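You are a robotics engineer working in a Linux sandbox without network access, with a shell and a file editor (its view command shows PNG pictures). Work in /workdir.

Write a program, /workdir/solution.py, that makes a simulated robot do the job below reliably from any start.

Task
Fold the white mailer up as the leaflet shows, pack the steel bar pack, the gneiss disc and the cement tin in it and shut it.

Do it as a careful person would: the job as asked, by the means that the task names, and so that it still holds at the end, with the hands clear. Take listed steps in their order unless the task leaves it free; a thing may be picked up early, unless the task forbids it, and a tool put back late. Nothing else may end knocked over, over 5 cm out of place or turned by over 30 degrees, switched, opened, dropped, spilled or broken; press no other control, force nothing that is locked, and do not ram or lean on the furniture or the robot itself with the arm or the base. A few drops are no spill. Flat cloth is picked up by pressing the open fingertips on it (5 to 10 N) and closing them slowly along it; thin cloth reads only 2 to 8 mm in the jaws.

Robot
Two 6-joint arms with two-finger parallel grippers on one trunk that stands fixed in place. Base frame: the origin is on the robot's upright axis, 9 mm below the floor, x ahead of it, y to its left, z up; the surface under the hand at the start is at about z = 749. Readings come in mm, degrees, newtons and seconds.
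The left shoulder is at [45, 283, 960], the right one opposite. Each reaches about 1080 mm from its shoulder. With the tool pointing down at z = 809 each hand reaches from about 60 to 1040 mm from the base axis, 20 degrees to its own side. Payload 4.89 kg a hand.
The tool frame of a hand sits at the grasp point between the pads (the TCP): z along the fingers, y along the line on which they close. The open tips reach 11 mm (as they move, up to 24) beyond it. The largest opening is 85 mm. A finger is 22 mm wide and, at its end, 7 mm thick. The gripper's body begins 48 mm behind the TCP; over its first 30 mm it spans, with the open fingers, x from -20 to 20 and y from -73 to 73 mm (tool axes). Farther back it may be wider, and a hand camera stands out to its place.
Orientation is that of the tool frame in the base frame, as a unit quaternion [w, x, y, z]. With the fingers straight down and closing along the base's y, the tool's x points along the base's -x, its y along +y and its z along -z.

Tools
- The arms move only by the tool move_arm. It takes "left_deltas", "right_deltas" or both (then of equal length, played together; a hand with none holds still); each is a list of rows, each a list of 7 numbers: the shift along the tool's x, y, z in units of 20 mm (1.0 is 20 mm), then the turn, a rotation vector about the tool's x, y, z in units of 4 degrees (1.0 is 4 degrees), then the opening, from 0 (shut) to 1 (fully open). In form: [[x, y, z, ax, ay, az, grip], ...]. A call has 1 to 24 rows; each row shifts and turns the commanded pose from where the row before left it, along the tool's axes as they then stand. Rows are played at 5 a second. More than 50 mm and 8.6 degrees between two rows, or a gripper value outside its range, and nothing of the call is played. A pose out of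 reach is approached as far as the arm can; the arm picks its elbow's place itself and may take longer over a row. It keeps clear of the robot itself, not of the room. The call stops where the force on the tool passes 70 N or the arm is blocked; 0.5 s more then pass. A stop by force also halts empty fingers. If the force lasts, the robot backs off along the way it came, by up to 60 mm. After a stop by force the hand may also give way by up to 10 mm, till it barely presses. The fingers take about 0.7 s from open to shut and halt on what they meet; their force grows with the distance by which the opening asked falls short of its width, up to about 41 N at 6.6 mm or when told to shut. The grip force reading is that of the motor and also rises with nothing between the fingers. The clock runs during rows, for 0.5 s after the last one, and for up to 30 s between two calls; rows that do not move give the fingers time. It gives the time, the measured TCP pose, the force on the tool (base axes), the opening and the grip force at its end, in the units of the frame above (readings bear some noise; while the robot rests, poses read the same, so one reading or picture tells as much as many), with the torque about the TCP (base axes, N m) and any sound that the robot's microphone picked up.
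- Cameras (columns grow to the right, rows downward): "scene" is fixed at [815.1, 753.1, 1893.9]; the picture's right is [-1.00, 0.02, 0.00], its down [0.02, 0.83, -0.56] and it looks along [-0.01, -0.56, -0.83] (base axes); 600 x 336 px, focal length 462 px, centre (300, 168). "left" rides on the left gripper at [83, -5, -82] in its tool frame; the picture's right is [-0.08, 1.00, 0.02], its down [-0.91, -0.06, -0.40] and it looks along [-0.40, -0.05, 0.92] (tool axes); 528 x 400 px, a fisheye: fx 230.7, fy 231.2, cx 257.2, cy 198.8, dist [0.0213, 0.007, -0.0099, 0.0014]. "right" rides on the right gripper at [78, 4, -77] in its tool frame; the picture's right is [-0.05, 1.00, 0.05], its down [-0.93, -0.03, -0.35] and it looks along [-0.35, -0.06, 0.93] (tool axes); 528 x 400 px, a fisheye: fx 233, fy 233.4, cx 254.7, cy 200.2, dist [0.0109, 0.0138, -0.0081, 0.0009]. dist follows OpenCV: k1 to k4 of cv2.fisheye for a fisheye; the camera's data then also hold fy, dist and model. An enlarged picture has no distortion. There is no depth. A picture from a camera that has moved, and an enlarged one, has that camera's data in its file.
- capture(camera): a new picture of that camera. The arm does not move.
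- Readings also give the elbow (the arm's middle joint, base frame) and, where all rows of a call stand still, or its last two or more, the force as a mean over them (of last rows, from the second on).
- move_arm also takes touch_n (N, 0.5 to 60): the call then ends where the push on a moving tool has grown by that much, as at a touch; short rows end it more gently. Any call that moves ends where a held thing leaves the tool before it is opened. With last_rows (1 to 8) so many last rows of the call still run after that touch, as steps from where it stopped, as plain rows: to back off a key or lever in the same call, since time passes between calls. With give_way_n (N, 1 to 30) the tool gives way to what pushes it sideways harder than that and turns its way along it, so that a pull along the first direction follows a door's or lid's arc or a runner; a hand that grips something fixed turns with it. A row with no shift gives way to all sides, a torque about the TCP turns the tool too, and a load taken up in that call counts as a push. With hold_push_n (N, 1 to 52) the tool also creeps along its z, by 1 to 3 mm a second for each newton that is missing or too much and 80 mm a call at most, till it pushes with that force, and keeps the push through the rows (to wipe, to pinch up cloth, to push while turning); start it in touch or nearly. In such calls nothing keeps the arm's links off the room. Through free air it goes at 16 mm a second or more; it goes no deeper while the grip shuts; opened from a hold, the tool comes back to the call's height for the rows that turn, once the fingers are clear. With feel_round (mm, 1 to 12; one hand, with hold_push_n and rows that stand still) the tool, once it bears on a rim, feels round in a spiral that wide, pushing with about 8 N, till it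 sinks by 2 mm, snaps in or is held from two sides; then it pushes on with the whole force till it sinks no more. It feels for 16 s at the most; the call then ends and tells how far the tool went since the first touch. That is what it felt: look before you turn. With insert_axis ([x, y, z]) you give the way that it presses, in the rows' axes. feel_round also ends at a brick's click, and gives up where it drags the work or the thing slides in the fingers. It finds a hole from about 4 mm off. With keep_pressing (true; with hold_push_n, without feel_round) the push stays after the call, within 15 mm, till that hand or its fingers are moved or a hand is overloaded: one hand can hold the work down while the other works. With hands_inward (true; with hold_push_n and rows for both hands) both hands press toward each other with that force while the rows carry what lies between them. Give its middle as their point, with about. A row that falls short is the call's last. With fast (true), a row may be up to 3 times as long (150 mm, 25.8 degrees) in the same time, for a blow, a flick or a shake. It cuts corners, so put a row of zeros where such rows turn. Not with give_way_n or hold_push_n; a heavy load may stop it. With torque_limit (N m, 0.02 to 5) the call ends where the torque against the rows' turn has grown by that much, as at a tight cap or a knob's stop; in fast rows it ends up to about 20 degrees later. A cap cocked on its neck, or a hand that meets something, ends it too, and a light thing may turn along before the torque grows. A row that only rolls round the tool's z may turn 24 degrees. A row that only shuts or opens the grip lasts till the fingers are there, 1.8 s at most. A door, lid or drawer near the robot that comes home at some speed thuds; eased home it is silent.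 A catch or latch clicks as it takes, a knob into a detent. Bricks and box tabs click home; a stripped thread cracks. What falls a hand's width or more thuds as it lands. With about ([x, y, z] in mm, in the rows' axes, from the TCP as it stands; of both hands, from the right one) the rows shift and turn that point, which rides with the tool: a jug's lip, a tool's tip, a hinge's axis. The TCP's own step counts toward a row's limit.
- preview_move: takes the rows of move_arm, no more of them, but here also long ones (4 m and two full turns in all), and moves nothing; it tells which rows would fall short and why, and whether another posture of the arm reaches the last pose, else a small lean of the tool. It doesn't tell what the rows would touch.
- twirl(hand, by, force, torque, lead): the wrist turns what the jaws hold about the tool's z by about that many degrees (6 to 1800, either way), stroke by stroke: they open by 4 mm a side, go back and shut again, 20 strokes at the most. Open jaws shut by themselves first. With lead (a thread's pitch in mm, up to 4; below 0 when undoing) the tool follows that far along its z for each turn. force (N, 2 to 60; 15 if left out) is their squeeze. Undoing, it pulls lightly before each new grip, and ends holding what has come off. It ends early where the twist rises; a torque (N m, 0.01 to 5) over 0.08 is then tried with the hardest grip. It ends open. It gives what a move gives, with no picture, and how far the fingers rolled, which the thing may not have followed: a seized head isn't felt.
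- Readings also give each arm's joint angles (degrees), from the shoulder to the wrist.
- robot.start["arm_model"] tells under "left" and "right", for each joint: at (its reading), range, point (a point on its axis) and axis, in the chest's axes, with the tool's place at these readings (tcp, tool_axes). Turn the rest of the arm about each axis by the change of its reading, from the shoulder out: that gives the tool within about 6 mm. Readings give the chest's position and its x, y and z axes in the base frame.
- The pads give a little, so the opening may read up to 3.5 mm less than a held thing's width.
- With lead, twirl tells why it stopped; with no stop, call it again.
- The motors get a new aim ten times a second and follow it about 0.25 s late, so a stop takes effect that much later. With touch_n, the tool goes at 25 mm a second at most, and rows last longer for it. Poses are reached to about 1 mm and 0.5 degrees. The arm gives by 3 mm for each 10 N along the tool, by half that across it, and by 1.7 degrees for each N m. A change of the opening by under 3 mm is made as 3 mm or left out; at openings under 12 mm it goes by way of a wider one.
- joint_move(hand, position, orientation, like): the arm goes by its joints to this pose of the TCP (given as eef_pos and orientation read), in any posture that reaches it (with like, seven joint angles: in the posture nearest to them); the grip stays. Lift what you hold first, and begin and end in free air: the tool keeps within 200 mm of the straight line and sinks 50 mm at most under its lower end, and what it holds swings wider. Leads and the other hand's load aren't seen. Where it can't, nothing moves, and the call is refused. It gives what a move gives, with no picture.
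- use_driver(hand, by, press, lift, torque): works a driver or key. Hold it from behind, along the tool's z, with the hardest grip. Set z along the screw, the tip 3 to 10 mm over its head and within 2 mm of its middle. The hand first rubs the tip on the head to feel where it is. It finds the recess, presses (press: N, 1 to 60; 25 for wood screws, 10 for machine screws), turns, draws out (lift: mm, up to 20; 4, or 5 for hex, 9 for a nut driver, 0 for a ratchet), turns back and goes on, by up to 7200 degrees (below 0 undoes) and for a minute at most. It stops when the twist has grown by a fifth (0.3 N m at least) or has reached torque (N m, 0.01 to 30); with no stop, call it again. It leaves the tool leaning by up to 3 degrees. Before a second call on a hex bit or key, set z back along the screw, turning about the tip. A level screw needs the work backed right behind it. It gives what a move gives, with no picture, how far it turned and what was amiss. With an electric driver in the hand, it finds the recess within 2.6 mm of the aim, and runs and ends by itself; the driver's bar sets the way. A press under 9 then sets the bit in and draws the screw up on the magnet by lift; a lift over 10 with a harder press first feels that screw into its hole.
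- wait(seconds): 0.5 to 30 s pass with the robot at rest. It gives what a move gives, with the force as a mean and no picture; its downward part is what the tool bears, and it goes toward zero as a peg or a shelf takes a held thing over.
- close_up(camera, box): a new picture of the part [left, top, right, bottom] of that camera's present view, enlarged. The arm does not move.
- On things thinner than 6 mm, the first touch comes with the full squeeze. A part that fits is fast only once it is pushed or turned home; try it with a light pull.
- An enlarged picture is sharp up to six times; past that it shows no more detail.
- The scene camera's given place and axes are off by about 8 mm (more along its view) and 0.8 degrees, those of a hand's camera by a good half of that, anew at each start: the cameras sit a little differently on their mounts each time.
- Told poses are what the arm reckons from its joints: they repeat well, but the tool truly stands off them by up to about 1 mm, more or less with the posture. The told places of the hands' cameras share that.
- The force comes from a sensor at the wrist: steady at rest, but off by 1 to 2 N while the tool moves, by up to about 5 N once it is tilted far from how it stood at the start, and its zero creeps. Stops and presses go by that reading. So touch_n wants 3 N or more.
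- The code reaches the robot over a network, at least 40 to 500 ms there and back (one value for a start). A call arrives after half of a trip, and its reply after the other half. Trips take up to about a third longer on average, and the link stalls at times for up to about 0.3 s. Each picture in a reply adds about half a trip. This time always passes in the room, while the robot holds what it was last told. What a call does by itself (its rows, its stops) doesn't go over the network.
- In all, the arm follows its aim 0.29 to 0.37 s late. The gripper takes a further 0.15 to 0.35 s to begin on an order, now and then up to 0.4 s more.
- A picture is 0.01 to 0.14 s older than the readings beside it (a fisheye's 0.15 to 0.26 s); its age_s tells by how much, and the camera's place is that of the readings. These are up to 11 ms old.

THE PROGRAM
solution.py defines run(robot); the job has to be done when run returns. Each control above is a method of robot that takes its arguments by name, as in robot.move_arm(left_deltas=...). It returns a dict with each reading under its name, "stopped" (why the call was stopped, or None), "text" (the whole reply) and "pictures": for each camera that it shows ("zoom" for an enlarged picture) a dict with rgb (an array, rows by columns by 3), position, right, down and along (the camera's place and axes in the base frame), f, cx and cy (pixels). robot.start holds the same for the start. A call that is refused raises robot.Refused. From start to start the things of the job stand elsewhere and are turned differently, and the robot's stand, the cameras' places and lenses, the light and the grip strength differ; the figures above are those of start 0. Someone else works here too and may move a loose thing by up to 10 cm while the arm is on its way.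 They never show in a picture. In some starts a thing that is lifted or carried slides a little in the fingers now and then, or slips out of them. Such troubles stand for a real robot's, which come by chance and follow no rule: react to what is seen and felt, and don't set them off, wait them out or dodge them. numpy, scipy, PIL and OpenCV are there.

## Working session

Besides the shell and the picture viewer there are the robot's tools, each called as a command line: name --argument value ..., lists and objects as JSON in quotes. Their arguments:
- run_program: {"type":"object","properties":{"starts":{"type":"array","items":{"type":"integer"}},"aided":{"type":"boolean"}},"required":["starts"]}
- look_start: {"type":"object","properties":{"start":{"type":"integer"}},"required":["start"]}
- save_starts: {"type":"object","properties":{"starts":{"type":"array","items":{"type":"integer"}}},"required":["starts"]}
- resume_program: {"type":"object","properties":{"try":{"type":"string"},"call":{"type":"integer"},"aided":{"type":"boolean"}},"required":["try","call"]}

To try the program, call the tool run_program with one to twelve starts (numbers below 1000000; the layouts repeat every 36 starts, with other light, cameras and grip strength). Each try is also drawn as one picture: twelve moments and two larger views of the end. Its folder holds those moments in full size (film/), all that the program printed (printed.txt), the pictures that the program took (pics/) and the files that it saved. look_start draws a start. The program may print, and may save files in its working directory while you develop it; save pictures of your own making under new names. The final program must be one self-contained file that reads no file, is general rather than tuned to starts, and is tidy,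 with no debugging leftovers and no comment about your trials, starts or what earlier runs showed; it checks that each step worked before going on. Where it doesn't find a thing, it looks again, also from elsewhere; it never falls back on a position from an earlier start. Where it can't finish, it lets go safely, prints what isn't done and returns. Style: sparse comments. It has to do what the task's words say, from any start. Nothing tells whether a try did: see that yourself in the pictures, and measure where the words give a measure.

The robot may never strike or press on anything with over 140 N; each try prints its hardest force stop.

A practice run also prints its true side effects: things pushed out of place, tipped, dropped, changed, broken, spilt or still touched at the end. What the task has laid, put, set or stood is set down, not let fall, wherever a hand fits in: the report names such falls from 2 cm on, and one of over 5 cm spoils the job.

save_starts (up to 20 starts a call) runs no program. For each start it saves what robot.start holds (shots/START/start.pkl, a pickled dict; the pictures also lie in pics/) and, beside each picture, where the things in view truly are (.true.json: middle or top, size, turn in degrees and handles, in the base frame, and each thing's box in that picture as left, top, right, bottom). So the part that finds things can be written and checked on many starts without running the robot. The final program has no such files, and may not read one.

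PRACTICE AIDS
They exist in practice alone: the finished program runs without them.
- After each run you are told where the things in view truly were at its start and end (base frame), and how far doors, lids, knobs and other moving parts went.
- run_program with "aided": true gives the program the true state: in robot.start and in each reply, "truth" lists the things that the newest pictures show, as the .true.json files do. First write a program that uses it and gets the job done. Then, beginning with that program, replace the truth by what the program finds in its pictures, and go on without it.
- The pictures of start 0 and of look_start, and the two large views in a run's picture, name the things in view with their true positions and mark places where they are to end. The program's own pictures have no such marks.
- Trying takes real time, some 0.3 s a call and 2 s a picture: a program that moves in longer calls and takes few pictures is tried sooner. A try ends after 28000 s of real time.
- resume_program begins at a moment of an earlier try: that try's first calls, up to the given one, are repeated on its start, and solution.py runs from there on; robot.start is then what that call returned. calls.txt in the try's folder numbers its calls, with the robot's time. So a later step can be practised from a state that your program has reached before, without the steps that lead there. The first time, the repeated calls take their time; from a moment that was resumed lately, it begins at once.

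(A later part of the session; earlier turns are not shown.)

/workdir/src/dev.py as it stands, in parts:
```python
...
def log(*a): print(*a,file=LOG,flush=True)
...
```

run_program --starts '[27,2,12,66,41,53]' --aided true

```text
start 27: the program ran to its end; ended at 776 s after 439 calls; force stops 0; side effects: none; picture: runs/047_start27/film.png
truly, at the start (base frame, mm): white mailer middle [660.0, 388.0, 736.0], turned -23.0 degrees; steel bar pack middle [430.0, 203.0, 742.0], turned 162.0 degrees; white mailer inside top [661.0, 391.0, 737.0], turned -23.0 degrees; gneiss disc middle [443.0, 336.0, 743.0], turned 41.0 degrees; cement tin middle [669.0, 762.0, 743.0], turned -144.0 degrees; white mailer left inner wall middle [472.0, 468.0, 736.0], turned to 0.0 degrees (shut 90.0, open 0.0); white mailer left wall top middle [503.0, 454.0, 736.0], turned to 0.0 degrees (shut 90.0, open 0.0); white mailer left back ear middle [578.0, 522.0, 736.0], turned to 0.0 degrees (shut 90.0, open 0.0); white mailer left outer wall middle [535.0, 441.0, 736.0], turned to 0.0 degrees (shut 90.0, open 0.0); white mailer left lid wing middle [626.0, 604.0, 736.0], turned to 0.0 degrees (shut 90.0, open 0.0); white mailer left front ear middle [506.0, 353.0, 736.0], turned to -0.0 degrees (shut 90.0, open 0.0); white mailer back wall middle [696.0, 473.0, 736.0], turned to -0.0 degrees (shut 90.0, open 0.0); white mailer lid middle [732.0, 557.0, 736.0], turned to -0.0 degrees (shut 90.0, open 0.0); white mailer front wall middle [623.0, 302.0, 736.0], turned to 0.0 degrees (shut 90.0, open 0.0)
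truly, at the end (base frame, mm): white mailer middle [488.0, 113.0, 736.0], turned -93.0 degrees; steel bar pack middle [496.0, 168.0, 745.0], turned 172.0 degrees; white mailer inside top [492.0, 113.0, 737.0], turned -93.0 degrees; gneiss disc middle [466.0, 62.0, 746.0], turned 41.0 degrees; cement tin middle [510.0, 95.0, 746.0], turned -147.0 degrees; white mailer left lid wing middle [490.0, 203.0, 814.0], turned to 95.2 degrees (shut 90.0, open 0.0); white mailer left wall top middle [493.0, 213.0, 799.0], turned to 90.1 degrees (shut 90.0, open 0.0); white mailer right lid wing middle [481.0, 24.0, 814.0], turned to 94.9 degrees (shut 90.0, open 0.0); white mailer right wall top middle [484.0, 13.0, 799.0], turned to 86.9 degrees (shut 90.0, open 0.0); white mailer left outer wall middle [494.0, 217.0, 768.0], turned to 89.6 degrees (shut 90.0, open 0.0); white mailer right outer wall middle [483.0, 10.0, 768.0], turned to 89.6 degrees (shut 90.0, open 0.0); white mailer tuck flap middle [422.0, 117.0, 863.0], turned to 41.3 degrees (shut 90.0, open 0.0); white mailer lid middle [499.0, 113.0, 833.0], turned to 54.4 degrees (shut 90.0, open 0.0); white mailer front wall middle [428.0, 116.0, 767.0], turned to 90.9 degrees (shut 90.0, open 0.0); white mailer back wall middle [549.0, 110.0, 767.0], turned to 91.2 degrees (shut 90.0, open 0.0)
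truly, parts that move: white mailer left inner wall turns from 90 (shut) to 0 (open) degrees: 0 at the start, 0 to 116.2 on the way, 89.2 at the end; white mailer left wall top turns from 90 (shut) to 0 (open) degrees: 0 at the start, 0 to 98.6 on the way, 90.1 at the end; white mailer left back ear turns from 90 (shut) to 0 (open) degrees: 0 at the start, -12.1 to 158.4 on the way, 89.6 at the end; white mailer left outer wall turns from 90 (shut) to 0 (open) degrees: 0 at the start, 0 to 90.4 on the way, 89.6 at the end; white mailer left lid wing turns from 90 (shut) to 0 (open) degrees: 0 at the start, 0 to 162.3 on the way, 95.2 at the end; white mailer left front ear turns from 90 (shut) to 0 (open) degrees: -0 at the start, -17.2 to 160.9 on the way, 89.5 at the end; white mailer back wall turns from 90 (shut) to 0 (open) degrees: -0 at the start, -0 to 140.6 on the way, 91.2 at the end; white mailer lid turns from 90 (shut) to 0 (open) degrees: -0 at the start, -8.1 to 87 on the way, 54.4 at the end
done

start 2: the program ran to its end; ended at 783 s after 428 calls; force stops 0; side effects: none; picture: runs/047_start2/film.png
truly, at the start (base frame, mm): white mailer middle [678.0, 435.0, 746.0], turned 139.0 degrees; steel bar pack middle [639.0, 37.0, 753.0], turned 94.0 degrees; white mailer inside top [675.0, 432.0, 748.0], turned 139.0 degrees; gneiss disc middle [692.0, 694.0, 754.0], turned 26.0 degrees; cement tin middle [570.0, 90.0, 754.0], turned -160.0 degrees; white mailer right back ear middle [521.0, 449.0, 746.0], turned to 0.0 degrees (shut 90.0, open 0.0); white mailer right inner wall middle [523.0, 569.0, 746.0], turned to 0.0 degrees (shut 90.0, open 0.0); white mailer right wall top middle [549.0, 546.0, 746.0], turned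 to 0.0 degrees (shut 90.0, open 0.0); white mailer right outer wall middle [576.0, 524.0, 746.0], turned to 0.0 degrees (shut 90.0, open 0.0); white mailer right lid wing middle [469.0, 371.0, 746.0], turned to 0.0 degrees (shut 90.0, open 0.0); white mailer right front ear middle [641.0, 588.0, 746.0], turned to -0.0 degrees (shut 90.0, open 0.0); white mailer left lid wing middle [643.0, 219.0, 746.0], turned to 0.0 degrees (shut 90.0, open 0.0); white mailer tuck flap middle [499.0, 229.0, 746.0], turned to -0.0 degrees (shut 90.0, open 0.0); white mailer back wall middle [616.0, 365.0, 746.0], turned to -0.0 degrees (shut 90.0, open 0.0); white mailer lid middle [557.0, 296.0, 746.0], turned to -0.0 degrees (shut 90.0, open 0.0); white mailer front wall middle [738.0, 505.0, 746.0], turned to 0.0 degrees (shut 90.0, open 0.0)
truly, at the end (base frame, mm): white mailer middle [478.0, 136.0, 746.0], turned -91.0 degrees; white mailer right lid wing middle [473.0, 46.0, 825.0], turned to 93.0 degrees (shut 90.0, open 0.0); white mailer lid middle [489.0, 136.0, 843.0], turned to 54.3 degrees (shut 90.0, open 0.0); white mailer right wall top middle [476.0, 36.0, 809.0], turned to 88.2 degrees (shut 90.0, open 0.0); white mailer left lid wing middle [477.0, 226.0, 825.0], turned to 95.1 degrees (shut 90.0, open 0.0); white mailer left wall top middle [480.0, 237.0, 809.0], turned to 86.9 degrees (shut 90.0, open 0.0); white mailer back wall middle [539.0, 135.0, 778.0], turned to 90.9 degrees (shut 90.0, open 0.0); white mailer right outer wall middle [476.0, 33.0, 778.0], turned to 89.6 degrees (shut 90.0, open 0.0); white mailer tuck flap middle [412.0, 138.0, 873.0], turned to 43.4 degrees (shut 90.0, open 0.0); white mailer left outer wall middle [480.0, 240.0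, 778.0], turned to 89.6 degrees (shut 90.0, open 0.0); white mailer front wall middle [417.0, 138.0, 777.0], turned to 90.7 degrees (shut 90.0, open 0.0)
truly, parts that move: white mailer right back ear turns from 90 (shut) to 0 (open) degrees: 0 at the start, -13.8 to 158.1 on the way, 89.5 at the end; white mailer right inner wall turns from 90 (shut) to 0 (open) degrees: 0 at the start, 0 to 120.4 on the way, 91.1 at the end; white mailer right wall top turns from 90 (shut) to 0 (open) degrees: 0 at the start, 0 to 99.1 on the way, 88.2 at the end; white mailer right outer wall turns from 90 (shut) to 0 (open) degrees: 0 at the start, 0 to 90.4 on the way, 89.6 at the end; white mailer right lid wing turns from 90 (shut) to 0 (open) degrees: 0 at the start, 0 to 159.3 on the way, 93 at the end; white mailer right front ear turns from 90 (shut) to 0 (open) degrees: -0 at the start, -14.9 to 160 on the way, 89.6 at the end; white mailer left lid wing turns from 90 (shut) to 0 (open) degrees: 0 at the start, 0 to 161.9 on the way, 95.1 at the end; white mailer tuck flap turns from 90 (shut) to 0 (open) degrees: -0 at the start, -0.6 to 96.8 on the way, 43.4 at the end
done

start 12: the program ran to its end; ended at 736 s after 404 calls; force stops 0; side effects: none; picture: runs/047_start12/film.png
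truly, at the start (base frame, mm): white mailer middle [745.0, 9.0, 736.0], turned -132.0 degrees; steel bar pack middle [635.0, -256.0, 743.0], turned -59.0 degrees; white mailer inside top [748.0, 6.0, 737.0], turned -132.0 degrees; gneiss disc middle [463.0, -152.0, 743.0], turned -81.0 degrees; cement tin middle [1041.0, 86.0, 743.0], turned 161.0 degrees; white mailer right inner wall middle [609.0, -143.0, 736.0], turned to 0.0 degrees (shut 90.0, open 0.0); white mailer right wall top middle [632.0, -117.0, 736.0], turned to 0.0 degrees (shut 90.0, open 0.0); white mailer right outer wall middle [655.0, -92.0, 736.0], turned to 0.0 degrees (shut 90.0, open 0.0); white mailer right back ear middle [728.0, -147.0, 736.0], turned to 0.0 degrees (shut 90.0, open 0.0); white mailer left front ear middle [762.0, 165.0, 736.0], turned to -0.0 degrees (shut 90.0, open 0.0); white mailer right front ear middle [592.0, -25.0, 736.0], turned to -0.0 degrees (shut 90.0, open 0.0); white mailer front wall middle [676.0, 71.0, 736.0], turned to 0.0 degrees (shut 90.0, open 0.0); white mailer right lid wing middle [806.0, -201.0, 736.0], turned to 0.0 degrees (shut 90.0, open 0.0); white mailer left outer wall middle [836.0, 109.0, 736.0], turned to 0.0 degrees (shut 90.0, open 0.0); white mailer left wall top middle [859.0, 135.0, 736.0], turned to 0.0 degrees (shut 90.0, open 0.0); white mailer left inner wall middle [882.0, 161.0, 736.0], turned to 0.0 degrees (shut 90.0, open 0.0)
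truly, at the end (base frame, mm): white mailer right wall top middle [590.0, -106.0, 799.0], turned to 90.5 degrees (shut 90.0, open 0.0); white mailer left wall top middle [708.0, 56.0, 799.0], turned to 85.1 degrees (shut 90.0, open 0.0); white mailer right outer wall middle [588.0, -109.0, 768.0], turned to 89.6 degrees (shut 90.0, open 0.0); white mailer left outer wall middle [710.0, 58.0, 768.0], turned to 89.6 degrees (shut 90.0, open 0.0); white mailer right inner wall middle [593.0, -103.0, 768.0], turned to 88.9 degrees (shut 90.0, open 0.0); white mailer right lid wing middle [597.0, -98.0, 773.0], turned to 95.5 degrees (shut 90.0, open 0.0); white mailer left inner wall middle [706.0, 53.0, 768.0], turned to 94.3 degrees (shut 90.0, open 0.0); white mailer left lid wing middle [703.0, 47.0, 773.0], turned to 94.9 degrees (shut 90.0, open 0.0); white mailer lid middle [650.0, -26.0, 796.0], turned to 91.2 degrees (shut 90.0, open 0.0); white mailer front wall middle [599.0, 11.0, 767.0], turned to 89.3 degrees (shut 90.0, open 0.0); white mailer back wall middle [699.0, -61.0, 767.0], turned to 91.0 degrees (shut 90.0, open 0.0)
truly, parts that move: white mailer right inner wall turns from 90 (shut) to 0 (open) degrees: 0 at the start, 0 to 110 on the way, 88.9 at the end; white mailer right wall top turns from 90 (shut) to 0 (open) degrees: 0 at the start, 0 to 99.7 on the way, 90.5 at the end; white mailer right outer wall turns from 90 (shut) to 0 (open) degrees: 0 at the start, 0 to 90.5 on the way, 89.6 at the end; white mailer right back ear turns from 90 (shut) to 0 (open) degrees: 0 at the start, -19.9 to 156.9 on the way, 89.5 at the end; white mailer left front ear turns from 90 (shut) to 0 (open) degrees: -0 at the start, -22 to 158.6 on the way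, 89.5 at the end; white mailer right front ear turns from 90 (shut) to 0 (open) degrees: -0 at the start, -22 to 161.3 on the way, 89.5 at the end; white mailer front wall turns from 90 (shut) to 0 (open) degrees: 0 at the start, -4 to 144.3 on the way, 89.3 at the end; white mailer right lid wing turns from 90 (shut) to 0 (open) degrees: 0 at the start, 0 to 162.5 on the way, 95.5 at the end
done

start 66: the program ran to its end; ended at 836 s after 420 calls; force stops 0; side effects: none; picture: runs/047_start66/film.png
truly, at the start (base frame, mm): white mailer middle [785.0, 368.0, 741.0], turned 54.0 degrees; steel bar pack middle [678.0, 795.0, 748.0], turned 37.0 degrees; white mailer inside top [782.0, 370.0, 743.0], turned 54.0 degrees; gneiss disc middle [484.0, 99.0, 749.0], turned 168.0 degrees; cement tin middle [510.0, -27.0, 748.0], turned -86.0 degrees; white mailer left inner wall middle [667.0, 202.0, 741.0], turned to 0.0 degrees (shut 90.0, open 0.0); white mailer tuck flap middle [564.0, 526.0, 741.0], turned to -0.0 degrees (shut 90.0, open 0.0); white mailer left wall top middle [686.0, 229.0, 741.0], turned to 0.0 degrees (shut 90.0, open 0.0); white mailer left lid wing middle [567.0, 382.0, 741.0], turned to 0.0 degrees (shut 90.0, open 0.0); white mailer left outer wall middle [707.0, 258.0, 741.0], turned to 0.0 degrees (shut 90.0, open 0.0); white mailer lid middle [635.0, 475.0, 741.0], turned to -0.0 degrees (shut 90.0, open 0.0); white mailer left back ear middle [637.0, 317.0, 741.0], turned to 0.0 degrees (shut 90.0, open 0.0); white mailer left front ear middle [786.0, 211.0, 741.0], turned to -0.0 degrees (shut 90.0, open 0.0); white mailer right lid wing middle [702.0, 569.0, 741.0], turned to 0.0 degrees (shut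 90.0, open 0.0); white mailer back wall middle [710.0, 422.0, 741.0], turned to -0.0 degrees (shut 90.0, open 0.0)
truly, at the end (base frame, mm): white mailer left wall top middle [539.0, 226.0, 804.0], turned to 87.9 degrees (shut 90.0, open 0.0); white mailer right wall top middle [485.0, 33.0, 804.0], turned to 90.3 degrees (shut 90.0, open 0.0); white mailer left outer wall middle [540.0, 229.0, 773.0], turned to 89.6 degrees (shut 90.0, open 0.0); white mailer right outer wall middle [484.0, 30.0, 773.0], turned to 89.6 degrees (shut 90.0, open 0.0); white mailer left inner wall middle [538.0, 222.0, 773.0], turned to 91.4 degrees (shut 90.0, open 0.0); white mailer left lid wing middle [536.0, 216.0, 778.0], turned to 94.9 degrees (shut 90.0, open 0.0); white mailer right lid wing middle [487.0, 43.0, 778.0], turned to 94.5 degrees (shut 90.0, open 0.0); white mailer right inner wall middle [486.0, 37.0, 773.0], turned to 89.1 degrees (shut 90.0, open 0.0); white mailer lid middle [512.0, 130.0, 802.0], turned to 91.0 degrees (shut 90.0, open 0.0); white mailer front wall middle [452.0, 146.0, 772.0], turned to 89.2 degrees (shut 90.0, open 0.0); white mailer tuck flap middle [455.0, 146.0, 771.0], turned to 88.6 degrees (shut 90.0, open 0.0)
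truly, parts that move: white mailer left inner wall turns from 90 (shut) to 0 (open) degrees: 0 at the start, 0 to 117.3 on the way, 91.4 at the end; white mailer tuck flap turns from 90 (shut) to 0 (open) degrees: -0 at the start, -1.2 to 102.5 on the way, 88.6 at the end; white mailer left wall top turns from 90 (shut) to 0 (open) degrees: 0 at the start, 0 to 98.7 on the way, 87.9 at the end; white mailer left lid wing turns from 90 (shut) to 0 (open) degrees: 0 at the start, 0 to 162.1 on the way, 94.9 at the end; white mailer left outer wall turns from 90 (shut) to 0 (open) degrees: 0 at the start, 0 to 90.4 on the way, 89.6 at the end; white mailer lid turns from 90 (shut) to 0 (open) degrees: -0 at the start, -9.4 to 91 on the way, 91 at the end; white mailer left back ear turns from 90 (shut) to 0 (open) degrees: 0 at the start, -12 to 160.3 on the way, 89.5 at the end; white mailer left front ear turns from 90 (shut) to 0 (open) degrees: -0 at the start, -14.8 to 159.9 on the way, 89.5 at the end
done

start 41: the program ran to its end; ended at 867 s after 459 calls; force stops 0; side effects: none; picture: runs/047_start41/film.png
truly, at the start (base frame, mm): white mailer middle [702.0, 41.0, 733.0], turned 177.0 degrees; steel bar pack middle [640.0, -328.0, 741.0], turned 179.0 degrees; white mailer inside top [702.0, 37.0, 735.0], turned 177.0 degrees; gneiss disc middle [461.0, -104.0, 740.0], turned 91.0 degrees; cement tin middle [906.0, 480.0, 741.0], turned 123.0 degrees; white mailer right lid wing middle [578.0, -138.0, 733.0], turned to 0.0 degrees (shut 90.0, open 0.0); white mailer right back ear middle [571.0, -44.0, 733.0], turned to 0.0 degrees (shut 90.0, open 0.0); white mailer lid middle [694.0, -143.0, 733.0], turned to -0.0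 degrees (shut 90.0, open 0.0); white mailer tuck flap middle [690.0, -231.0, 733.0], turned to -0.0 degrees (shut 90.0, open 0.0); white mailer back wall middle [698.0, -52.0, 733.0], turned to -0.0 degrees (shut 90.0, open 0.0); white mailer right outer wall middle [568.0, 48.0, 733.0], turned to 0.0 degrees (shut 90.0, open 0.0); white mailer right wall top middle [533.0, 49.0, 733.0], turned to 0.0 degrees (shut 90.0, open 0.0); white mailer right inner wall middle [498.0, 51.0, 733.0], turned to 0.0 degrees (shut 90.0, open 0.0); white mailer left lid wing middle [809.0, -149.0, 733.0], turned to 0.0 degrees (shut 90.0, open 0.0); white mailer front wall middle [707.0, 134.0, 733.0], turned to 0.0 degrees (shut 90.0, open 0.0); white mailer right front ear middle [579.0, 139.0, 733.0], turned to -0.0 degrees (shut 90.0, open 0.0)
truly, at the end (base frame, mm): white mailer right wall top middle [570.0, -31.0, 796.0], turned to 87.8 degrees (shut 90.0, open 0.0); white mailer left wall top middle [662.0, 147.0, 796.0], turned to 88.8 degrees (shut 90.0, open 0.0); white mailer right outer wall middle [569.0, -34.0, 765.0], turned to 89.6 degrees (shut 90.0, open 0.0); white mailer left outer wall middle [664.0, 150.0, 765.0], turned to 89.6 degrees (shut 90.0, open 0.0); white mailer right inner wall middle [572.0, -28.0, 765.0], turned to 91.5 degrees (shut 90.0, open 0.0); white mailer right lid wing middle [575.0, -22.0, 770.0], turned to 95.0 degrees (shut 90.0, open 0.0); white mailer left inner wall middle [660.0, 144.0, 765.0], turned to 90.5 degrees (shut 90.0, open 0.0); white mailer left lid wing middle [658.0, 138.0, 770.0], turned to 95.2 degrees (shut 90.0, open 0.0); white mailer lid middle [617.0, 58.0, 794.0], turned to 91.1 degrees (shut 90.0, open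 0.0); white mailer front wall middle [561.0, 86.0, 764.0], turned to 89.2 degrees (shut 90.0, open 0.0); white mailer back wall middle [670.0, 30.0, 765.0], turned to 91.1 degrees (shut 90.0, open 0.0)
truly, parts that move: white mailer right lid wing turns from 90 (shut) to 0 (open) degrees: 0 at the start, 0 to 162 on the way, 95 at the end; white mailer right back ear turns from 90 (shut) to 0 (open) degrees: 0 at the start, -14.7 to 156.7 on the way, 89.5 at the end; white mailer lid turns from 90 (shut) to 0 (open) degrees: -0 at the start, -4.9 to 91.1 on the way, 91.1 at the end; white mailer tuck flap turns from 90 (shut) to 0 (open) degrees: -0 at the start, -0.4 to 105.6 on the way, 88.5 at the end; white mailer back wall turns from 90 (shut) to 0 (open) degrees: -0 at the start, -0.7 to 141.9 on the way, 91.1 at the end; white mailer right outer wall turns from 90 (shut) to 0 (open) degrees: 0 at the start, 0 to 90.4 on the way, 89.6 at the end; white mailer right wall top turns from 90 (shut) to 0 (open) degrees: 0 at the start, -0.1 to 99.2 on the way, 87.8 at the end; white mailer right inner wall turns from 90 (shut) to 0 (open) degrees: 0 at the start, 0 to 120.2 on the way, 91.5 at the end
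done

start 53: the program ran to its end; ended at 947 s after 484 calls; force stops 0; side effects: none; picture: runs/047_start53/film.png
truly, at the start (base frame, mm): white mailer middle [697.0, 30.0, 732.0], turned -153.0 degrees; steel bar pack middle [611.0, -215.0, 739.0], turned -164.0 degrees; white mailer inside top [699.0, 26.0, 734.0], turned -153.0 degrees; gneiss disc middle [428.0, -126.0, 739.0], turned -86.0 degrees; cement tin middle [1094.0, 265.0, 740.0], turned 60.0 degrees; white mailer right lid wing middle [680.0, -188.0, 732.0], turned to 0.0 degrees (shut 90.0, open 0.0); white mailer right back ear middle [626.0, -110.0, 732.0], turned to 0.0 degrees (shut 90.0, open 0.0); white mailer lid middle [782.0, -134.0, 732.0], turned to -0.0 degrees (shut 90.0, open 0.0); white mailer tuck flap middle [822.0, -212.0, 732.0], turned to -0.0 degrees (shut 90.0, open 0.0); white mailer left front ear middle [768.0, 170.0, 732.0], turned to -0.0 degrees (shut 90.0, open 0.0); white mailer back wall middle [740.0, -53.0, 732.0], turned to -0.0 degrees (shut 90.0, open 0.0); white mailer right outer wall middle [577.0, -32.0, 732.0], turned to 0.0 degrees (shut 90.0, open 0.0); white mailer front wall middle [655.0, 112.0, 732.0], turned to 0.0 degrees (shut 90.0, open 0.0); white mailer right wall top middle [546.0, -48.0, 732.0], turned to 0.0 degrees (shut 90.0, open 0.0); white mailer right inner wall middle [516.0, -64.0, 732.0], turned to 0.0 degrees (shut 90.0, open 0.0); white mailer left outer wall middle [817.0, 92.0, 732.0], turned to 0.0 degrees (shut 90.0, open 0.0)
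truly, at the end (base frame, mm): white mailer right wall top middle [600.0, -18.0, 795.0], turned to 88.1 degrees (shut 90.0, open 0.0); white mailer left wall top middle [709.0, 150.0, 795.0], turned to 91.6 degrees (shut 90.0, open 0.0); white mailer right outer wall middle [598.0, -21.0, 764.0], turned to 89.6 degrees (shut 90.0, open 0.0); white mailer left outer wall middle [711.0, 153.0, 764.0], turned to 89.6 degrees (shut 90.0, open 0.0); white mailer right inner wall middle [602.0, -15.0, 764.0], turned to 91.3 degrees (shut 90.0, open 0.0); white mailer right lid wing middle [606.0, -10.0, 770.0], turned to 95.8 degrees (shut 90.0, open 0.0); white mailer left inner wall middle [707.0, 147.0, 764.0], turned to 87.8 degrees (shut 90.0, open 0.0); white mailer left lid wing middle [704.0, 141.0, 770.0], turned to 95.3 degrees (shut 90.0, open 0.0); white mailer lid middle [655.0, 66.0, 793.0], turned to 91.1 degrees (shut 90.0, open 0.0); white mailer front wall middle [603.0, 99.0, 763.0], turned to 89.2 degrees (shut 90.0, open 0.0); white mailer tuck flap middle [605.0, 98.0, 762.0], turned to 88.5 degrees (shut 90.0, open 0.0); white mailer back wall middle [706.0, 33.0, 764.0], turned to 91.1 degrees (shut 90.0, open 0.0)
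truly, parts that move: white mailer right lid wing turns from 90 (shut) to 0 (open) degrees: 0 at the start, 0 to 161.8 on the way, 95.8 at the end; white mailer right back ear turns from 90 (shut) to 0 (open) degrees: 0 at the start, -18.3 to 156.1 on the way, 89.5 at the end; white mailer lid turns from 90 (shut) to 0 (open) degrees: -0 at the start, -5.6 to 91.1 on the way, 91.1 at the end; white mailer tuck flap turns from 90 (shut) to 0 (open) degrees: -0 at the start, -0.2 to 105.7 on the way, 88.5 at the end; white mailer left front ear turns from 90 (shut) to 0 (open) degrees: -0 at the start, -19.7 to 160.7 on the way, 89.5 at the end; white mailer back wall turns from 90 (shut) to 0 (open) degrees: -0 at the start, -0.8 to 142.9 on the way, 91.1 at the end; white mailer right outer wall turns from 90 (shut) to 0 (open) degrees: 0 at the start, 0 to 90.4 on the way, 89.6 at the end; white mailer front wall turns from 90 (shut) to 0 (open) degrees: 0 at the start, -4.4 to 143.5 on the way, 89.2 at the end
done
```

```bash
cd /workdir; cat > ev.sh <<'E'
#!/bin/bash
# ./ev.sh RUN : events of all starts of a run
cd /workdir; grep -n '!!\|>>' runs/$1_start*/log.txt | grep -v 'touch$\|heard' | sed 's/runs.[0-9]*_start//; s/.log.txt//; s/  */ /g; s/approached as far as the arm can//; s/; the commanded pose is now the measured one//; s/the held thing left the tool/LEFT/' | cut -c1-170
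E
chmod +x ev.sh; ./ev.sh 047; grep ' slid \|followed' runs/047_start*/log.txt | sed 's/runs.047_start//; s/.log.txt//; s/  */ /g; s/\[ /[/g; s/ w0//g' | paste - - | sed 's/[lr]\[[^]]*\]//g' | cut -c1-120
```

```text
12:107: >> 215 stopped in row 3 (right hand): LEFT
12:206: >> 391 stopped in row 2 (right hand): LEFT
2:208: >> 410 stopped in row 2 (right hand): LEFT
27:111: >> 225 left hand out of reach, : row 1 (row 1: the arm can't take that pose from this posture; short by 0.0 mm and 3.0 degrees)
27:226: >> 425 stopped in row 2 (right hand): LEFT
53:185:!! failed: the cement tin is not in the tray
53:199:!! failed: the cement tin is not in the tray
66:209: >> 406 stopped in row 2 (right hand): LEFT
12: 52 86.2 slid  e4 F[-2 1 4]  e5 F[-5 3 9] box [-9 8 0 0] 	12: followed True
12: 66 102.6 slid  e4 F[0 3 5]  e5 F[0 6 10] box [-6 8 2 0] 	12: followed True
2: 52 86.1 slid  e4 F[3 -2 10]  e4 F[1 -2 7] box [0 -5 0 0] 	2: followed True
2: 69 121.4 slid  e6 F[-5 1 14]  e4 F[4 0 7] box [-32 -19 -28 0] 	2: followed True
2: 84 144.8 slid  e5 F[1 3 11]  e4 F[0 3 9] box [-12 1 -7 0] 	2: followed True
2:108 171.1 slid  e5 F[2 3 11]  e4 F[0 3 9] box [-2 2 0 0] 	2: followed True
27: 52 89.6 slid  e5 F[0 4 8]  e5 F[0 3 8] box [1 6 0 0] 	27: followed True
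27: 68 118.1 slid  e0 F[0 0 0]  e0 F[0 0 1] box [12 19 2 0] 	27: followed False
27: 82 132.9 slid  e0 F[1 -2 3]  e0 F[1 1 0] box [1 -1 0 0] 	27: followed False
27: 96 149.6 slid  e4 F[-3 0 9]  e4 F[2 2 6] box [6 2 3 0] 	27: followed True
27:111 172.1 slid  e4 F[1 2 9]  e5 F[-1 3 6] box [12 8 8 0] 	27: followed True
27:125 186.8 slid  e5 F[1 3 9]  e4 F[-2 3 6] box [-4 -8 -3 0] 	27: followed False
41: 52 94.3 slid  e5 F[-2 3 8]  e4 F[3 -4 9] box [-13 7 -3 0] 	41: followed True
41: 67 117.6 slid  e4 F[1 3 8]  e5 F[0 5 8] box [-47 38 -44 0] 	41: followed False
41: 81 136.7 slid  e2 F[-1 3 5]  e3 F[2 -4 8] box [1 2 -1 0] 	41: followed True
41: 95 152.8 slid  e0 F[0 -1 3]  e0 F[0 0 1] box [1 2 0 0] 	41: followed False
41:109 170.2 slid  e5 F[-2 3 8]  e4 F[3 -4 10] box [-10 3 -8 0] 	41: followed False
41:123 189.3 slid  e3 F[-2 3 7]  e2 F[4 -4 9] box [0 3 -1 0] 	41: followed True
41:137 209.2 slid  e3 F[0 3 6]  e3 F[0 3 5] box [-6 4 0 0] 	41: followed True
53: 58 103.3 slid  e4 F[-2 3 6]  e5 F[3 -2 7] box [-8 7 -2 0] 	53: followed True
53: 72 123.0 slid  e4 F[0 2 5]  e4 F[1 4 8] box [-10 8 -7 0] 	53: followed True
53:111 188.0 slid  e4 F[0 3 6]  e5 F[0 4 7] box [-3 3 -2 0] 	53: followed True
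66: 52 98.2 slid  e4 F[2 1 10]  e5 F[3 -1 9] box [5 0 0 0] 	66: followed True
66: 70 139.8 slid  e5 F[-4 -2 9]  e8 F[6 1 16] box [49 10 26 0] 	66: followed True
66: 85 165.4 slid  e4 F[0 2 9]  e4 F[0 2 8] box [14 7 9 0] 	66: followed True
66: 99 181.8 slid  e4 F[0 3 9]  e5 F[1 3 10] box [-3 -10 -3 0] 	66: followed False
```

```bash
cd /workdir && wc -l src/*.py && ls
```

```text
   120 src/10_geom.py
   207 src/20_arms.py
   169 src/30_eyes.py
   187 src/32_table.py
   123 src/34_shape.py
    79 src/38_slide.py
   135 src/39_poses.py
   243 src/40_job.py
   140 src/45_carry.py
   168 src/50_fold.py
    93 src/60_pack.py
    90 src/70_lid.py
   107 src/80_run.py
    67 src/clr.py
    90 src/dev.py
    32 src/e1.py
    15 src/exp.py
    15 src/exp_full.py
    15 src/fit_test.py
    64 src/lib0.py
   111 src/mock.py
     7 src/mock_fold.py
     9 src/mock_plan.py
     8 src/mock_rec.py
    46 src/off.py
    13 src/play.py
     1 src/state.py
  2354 total
__pycache__
build.sh
ed.py
ev.sh
final.py
last.sh
lg.sh
mont.py
pics
runs
shots
solution.py
src
st.py
start0
```

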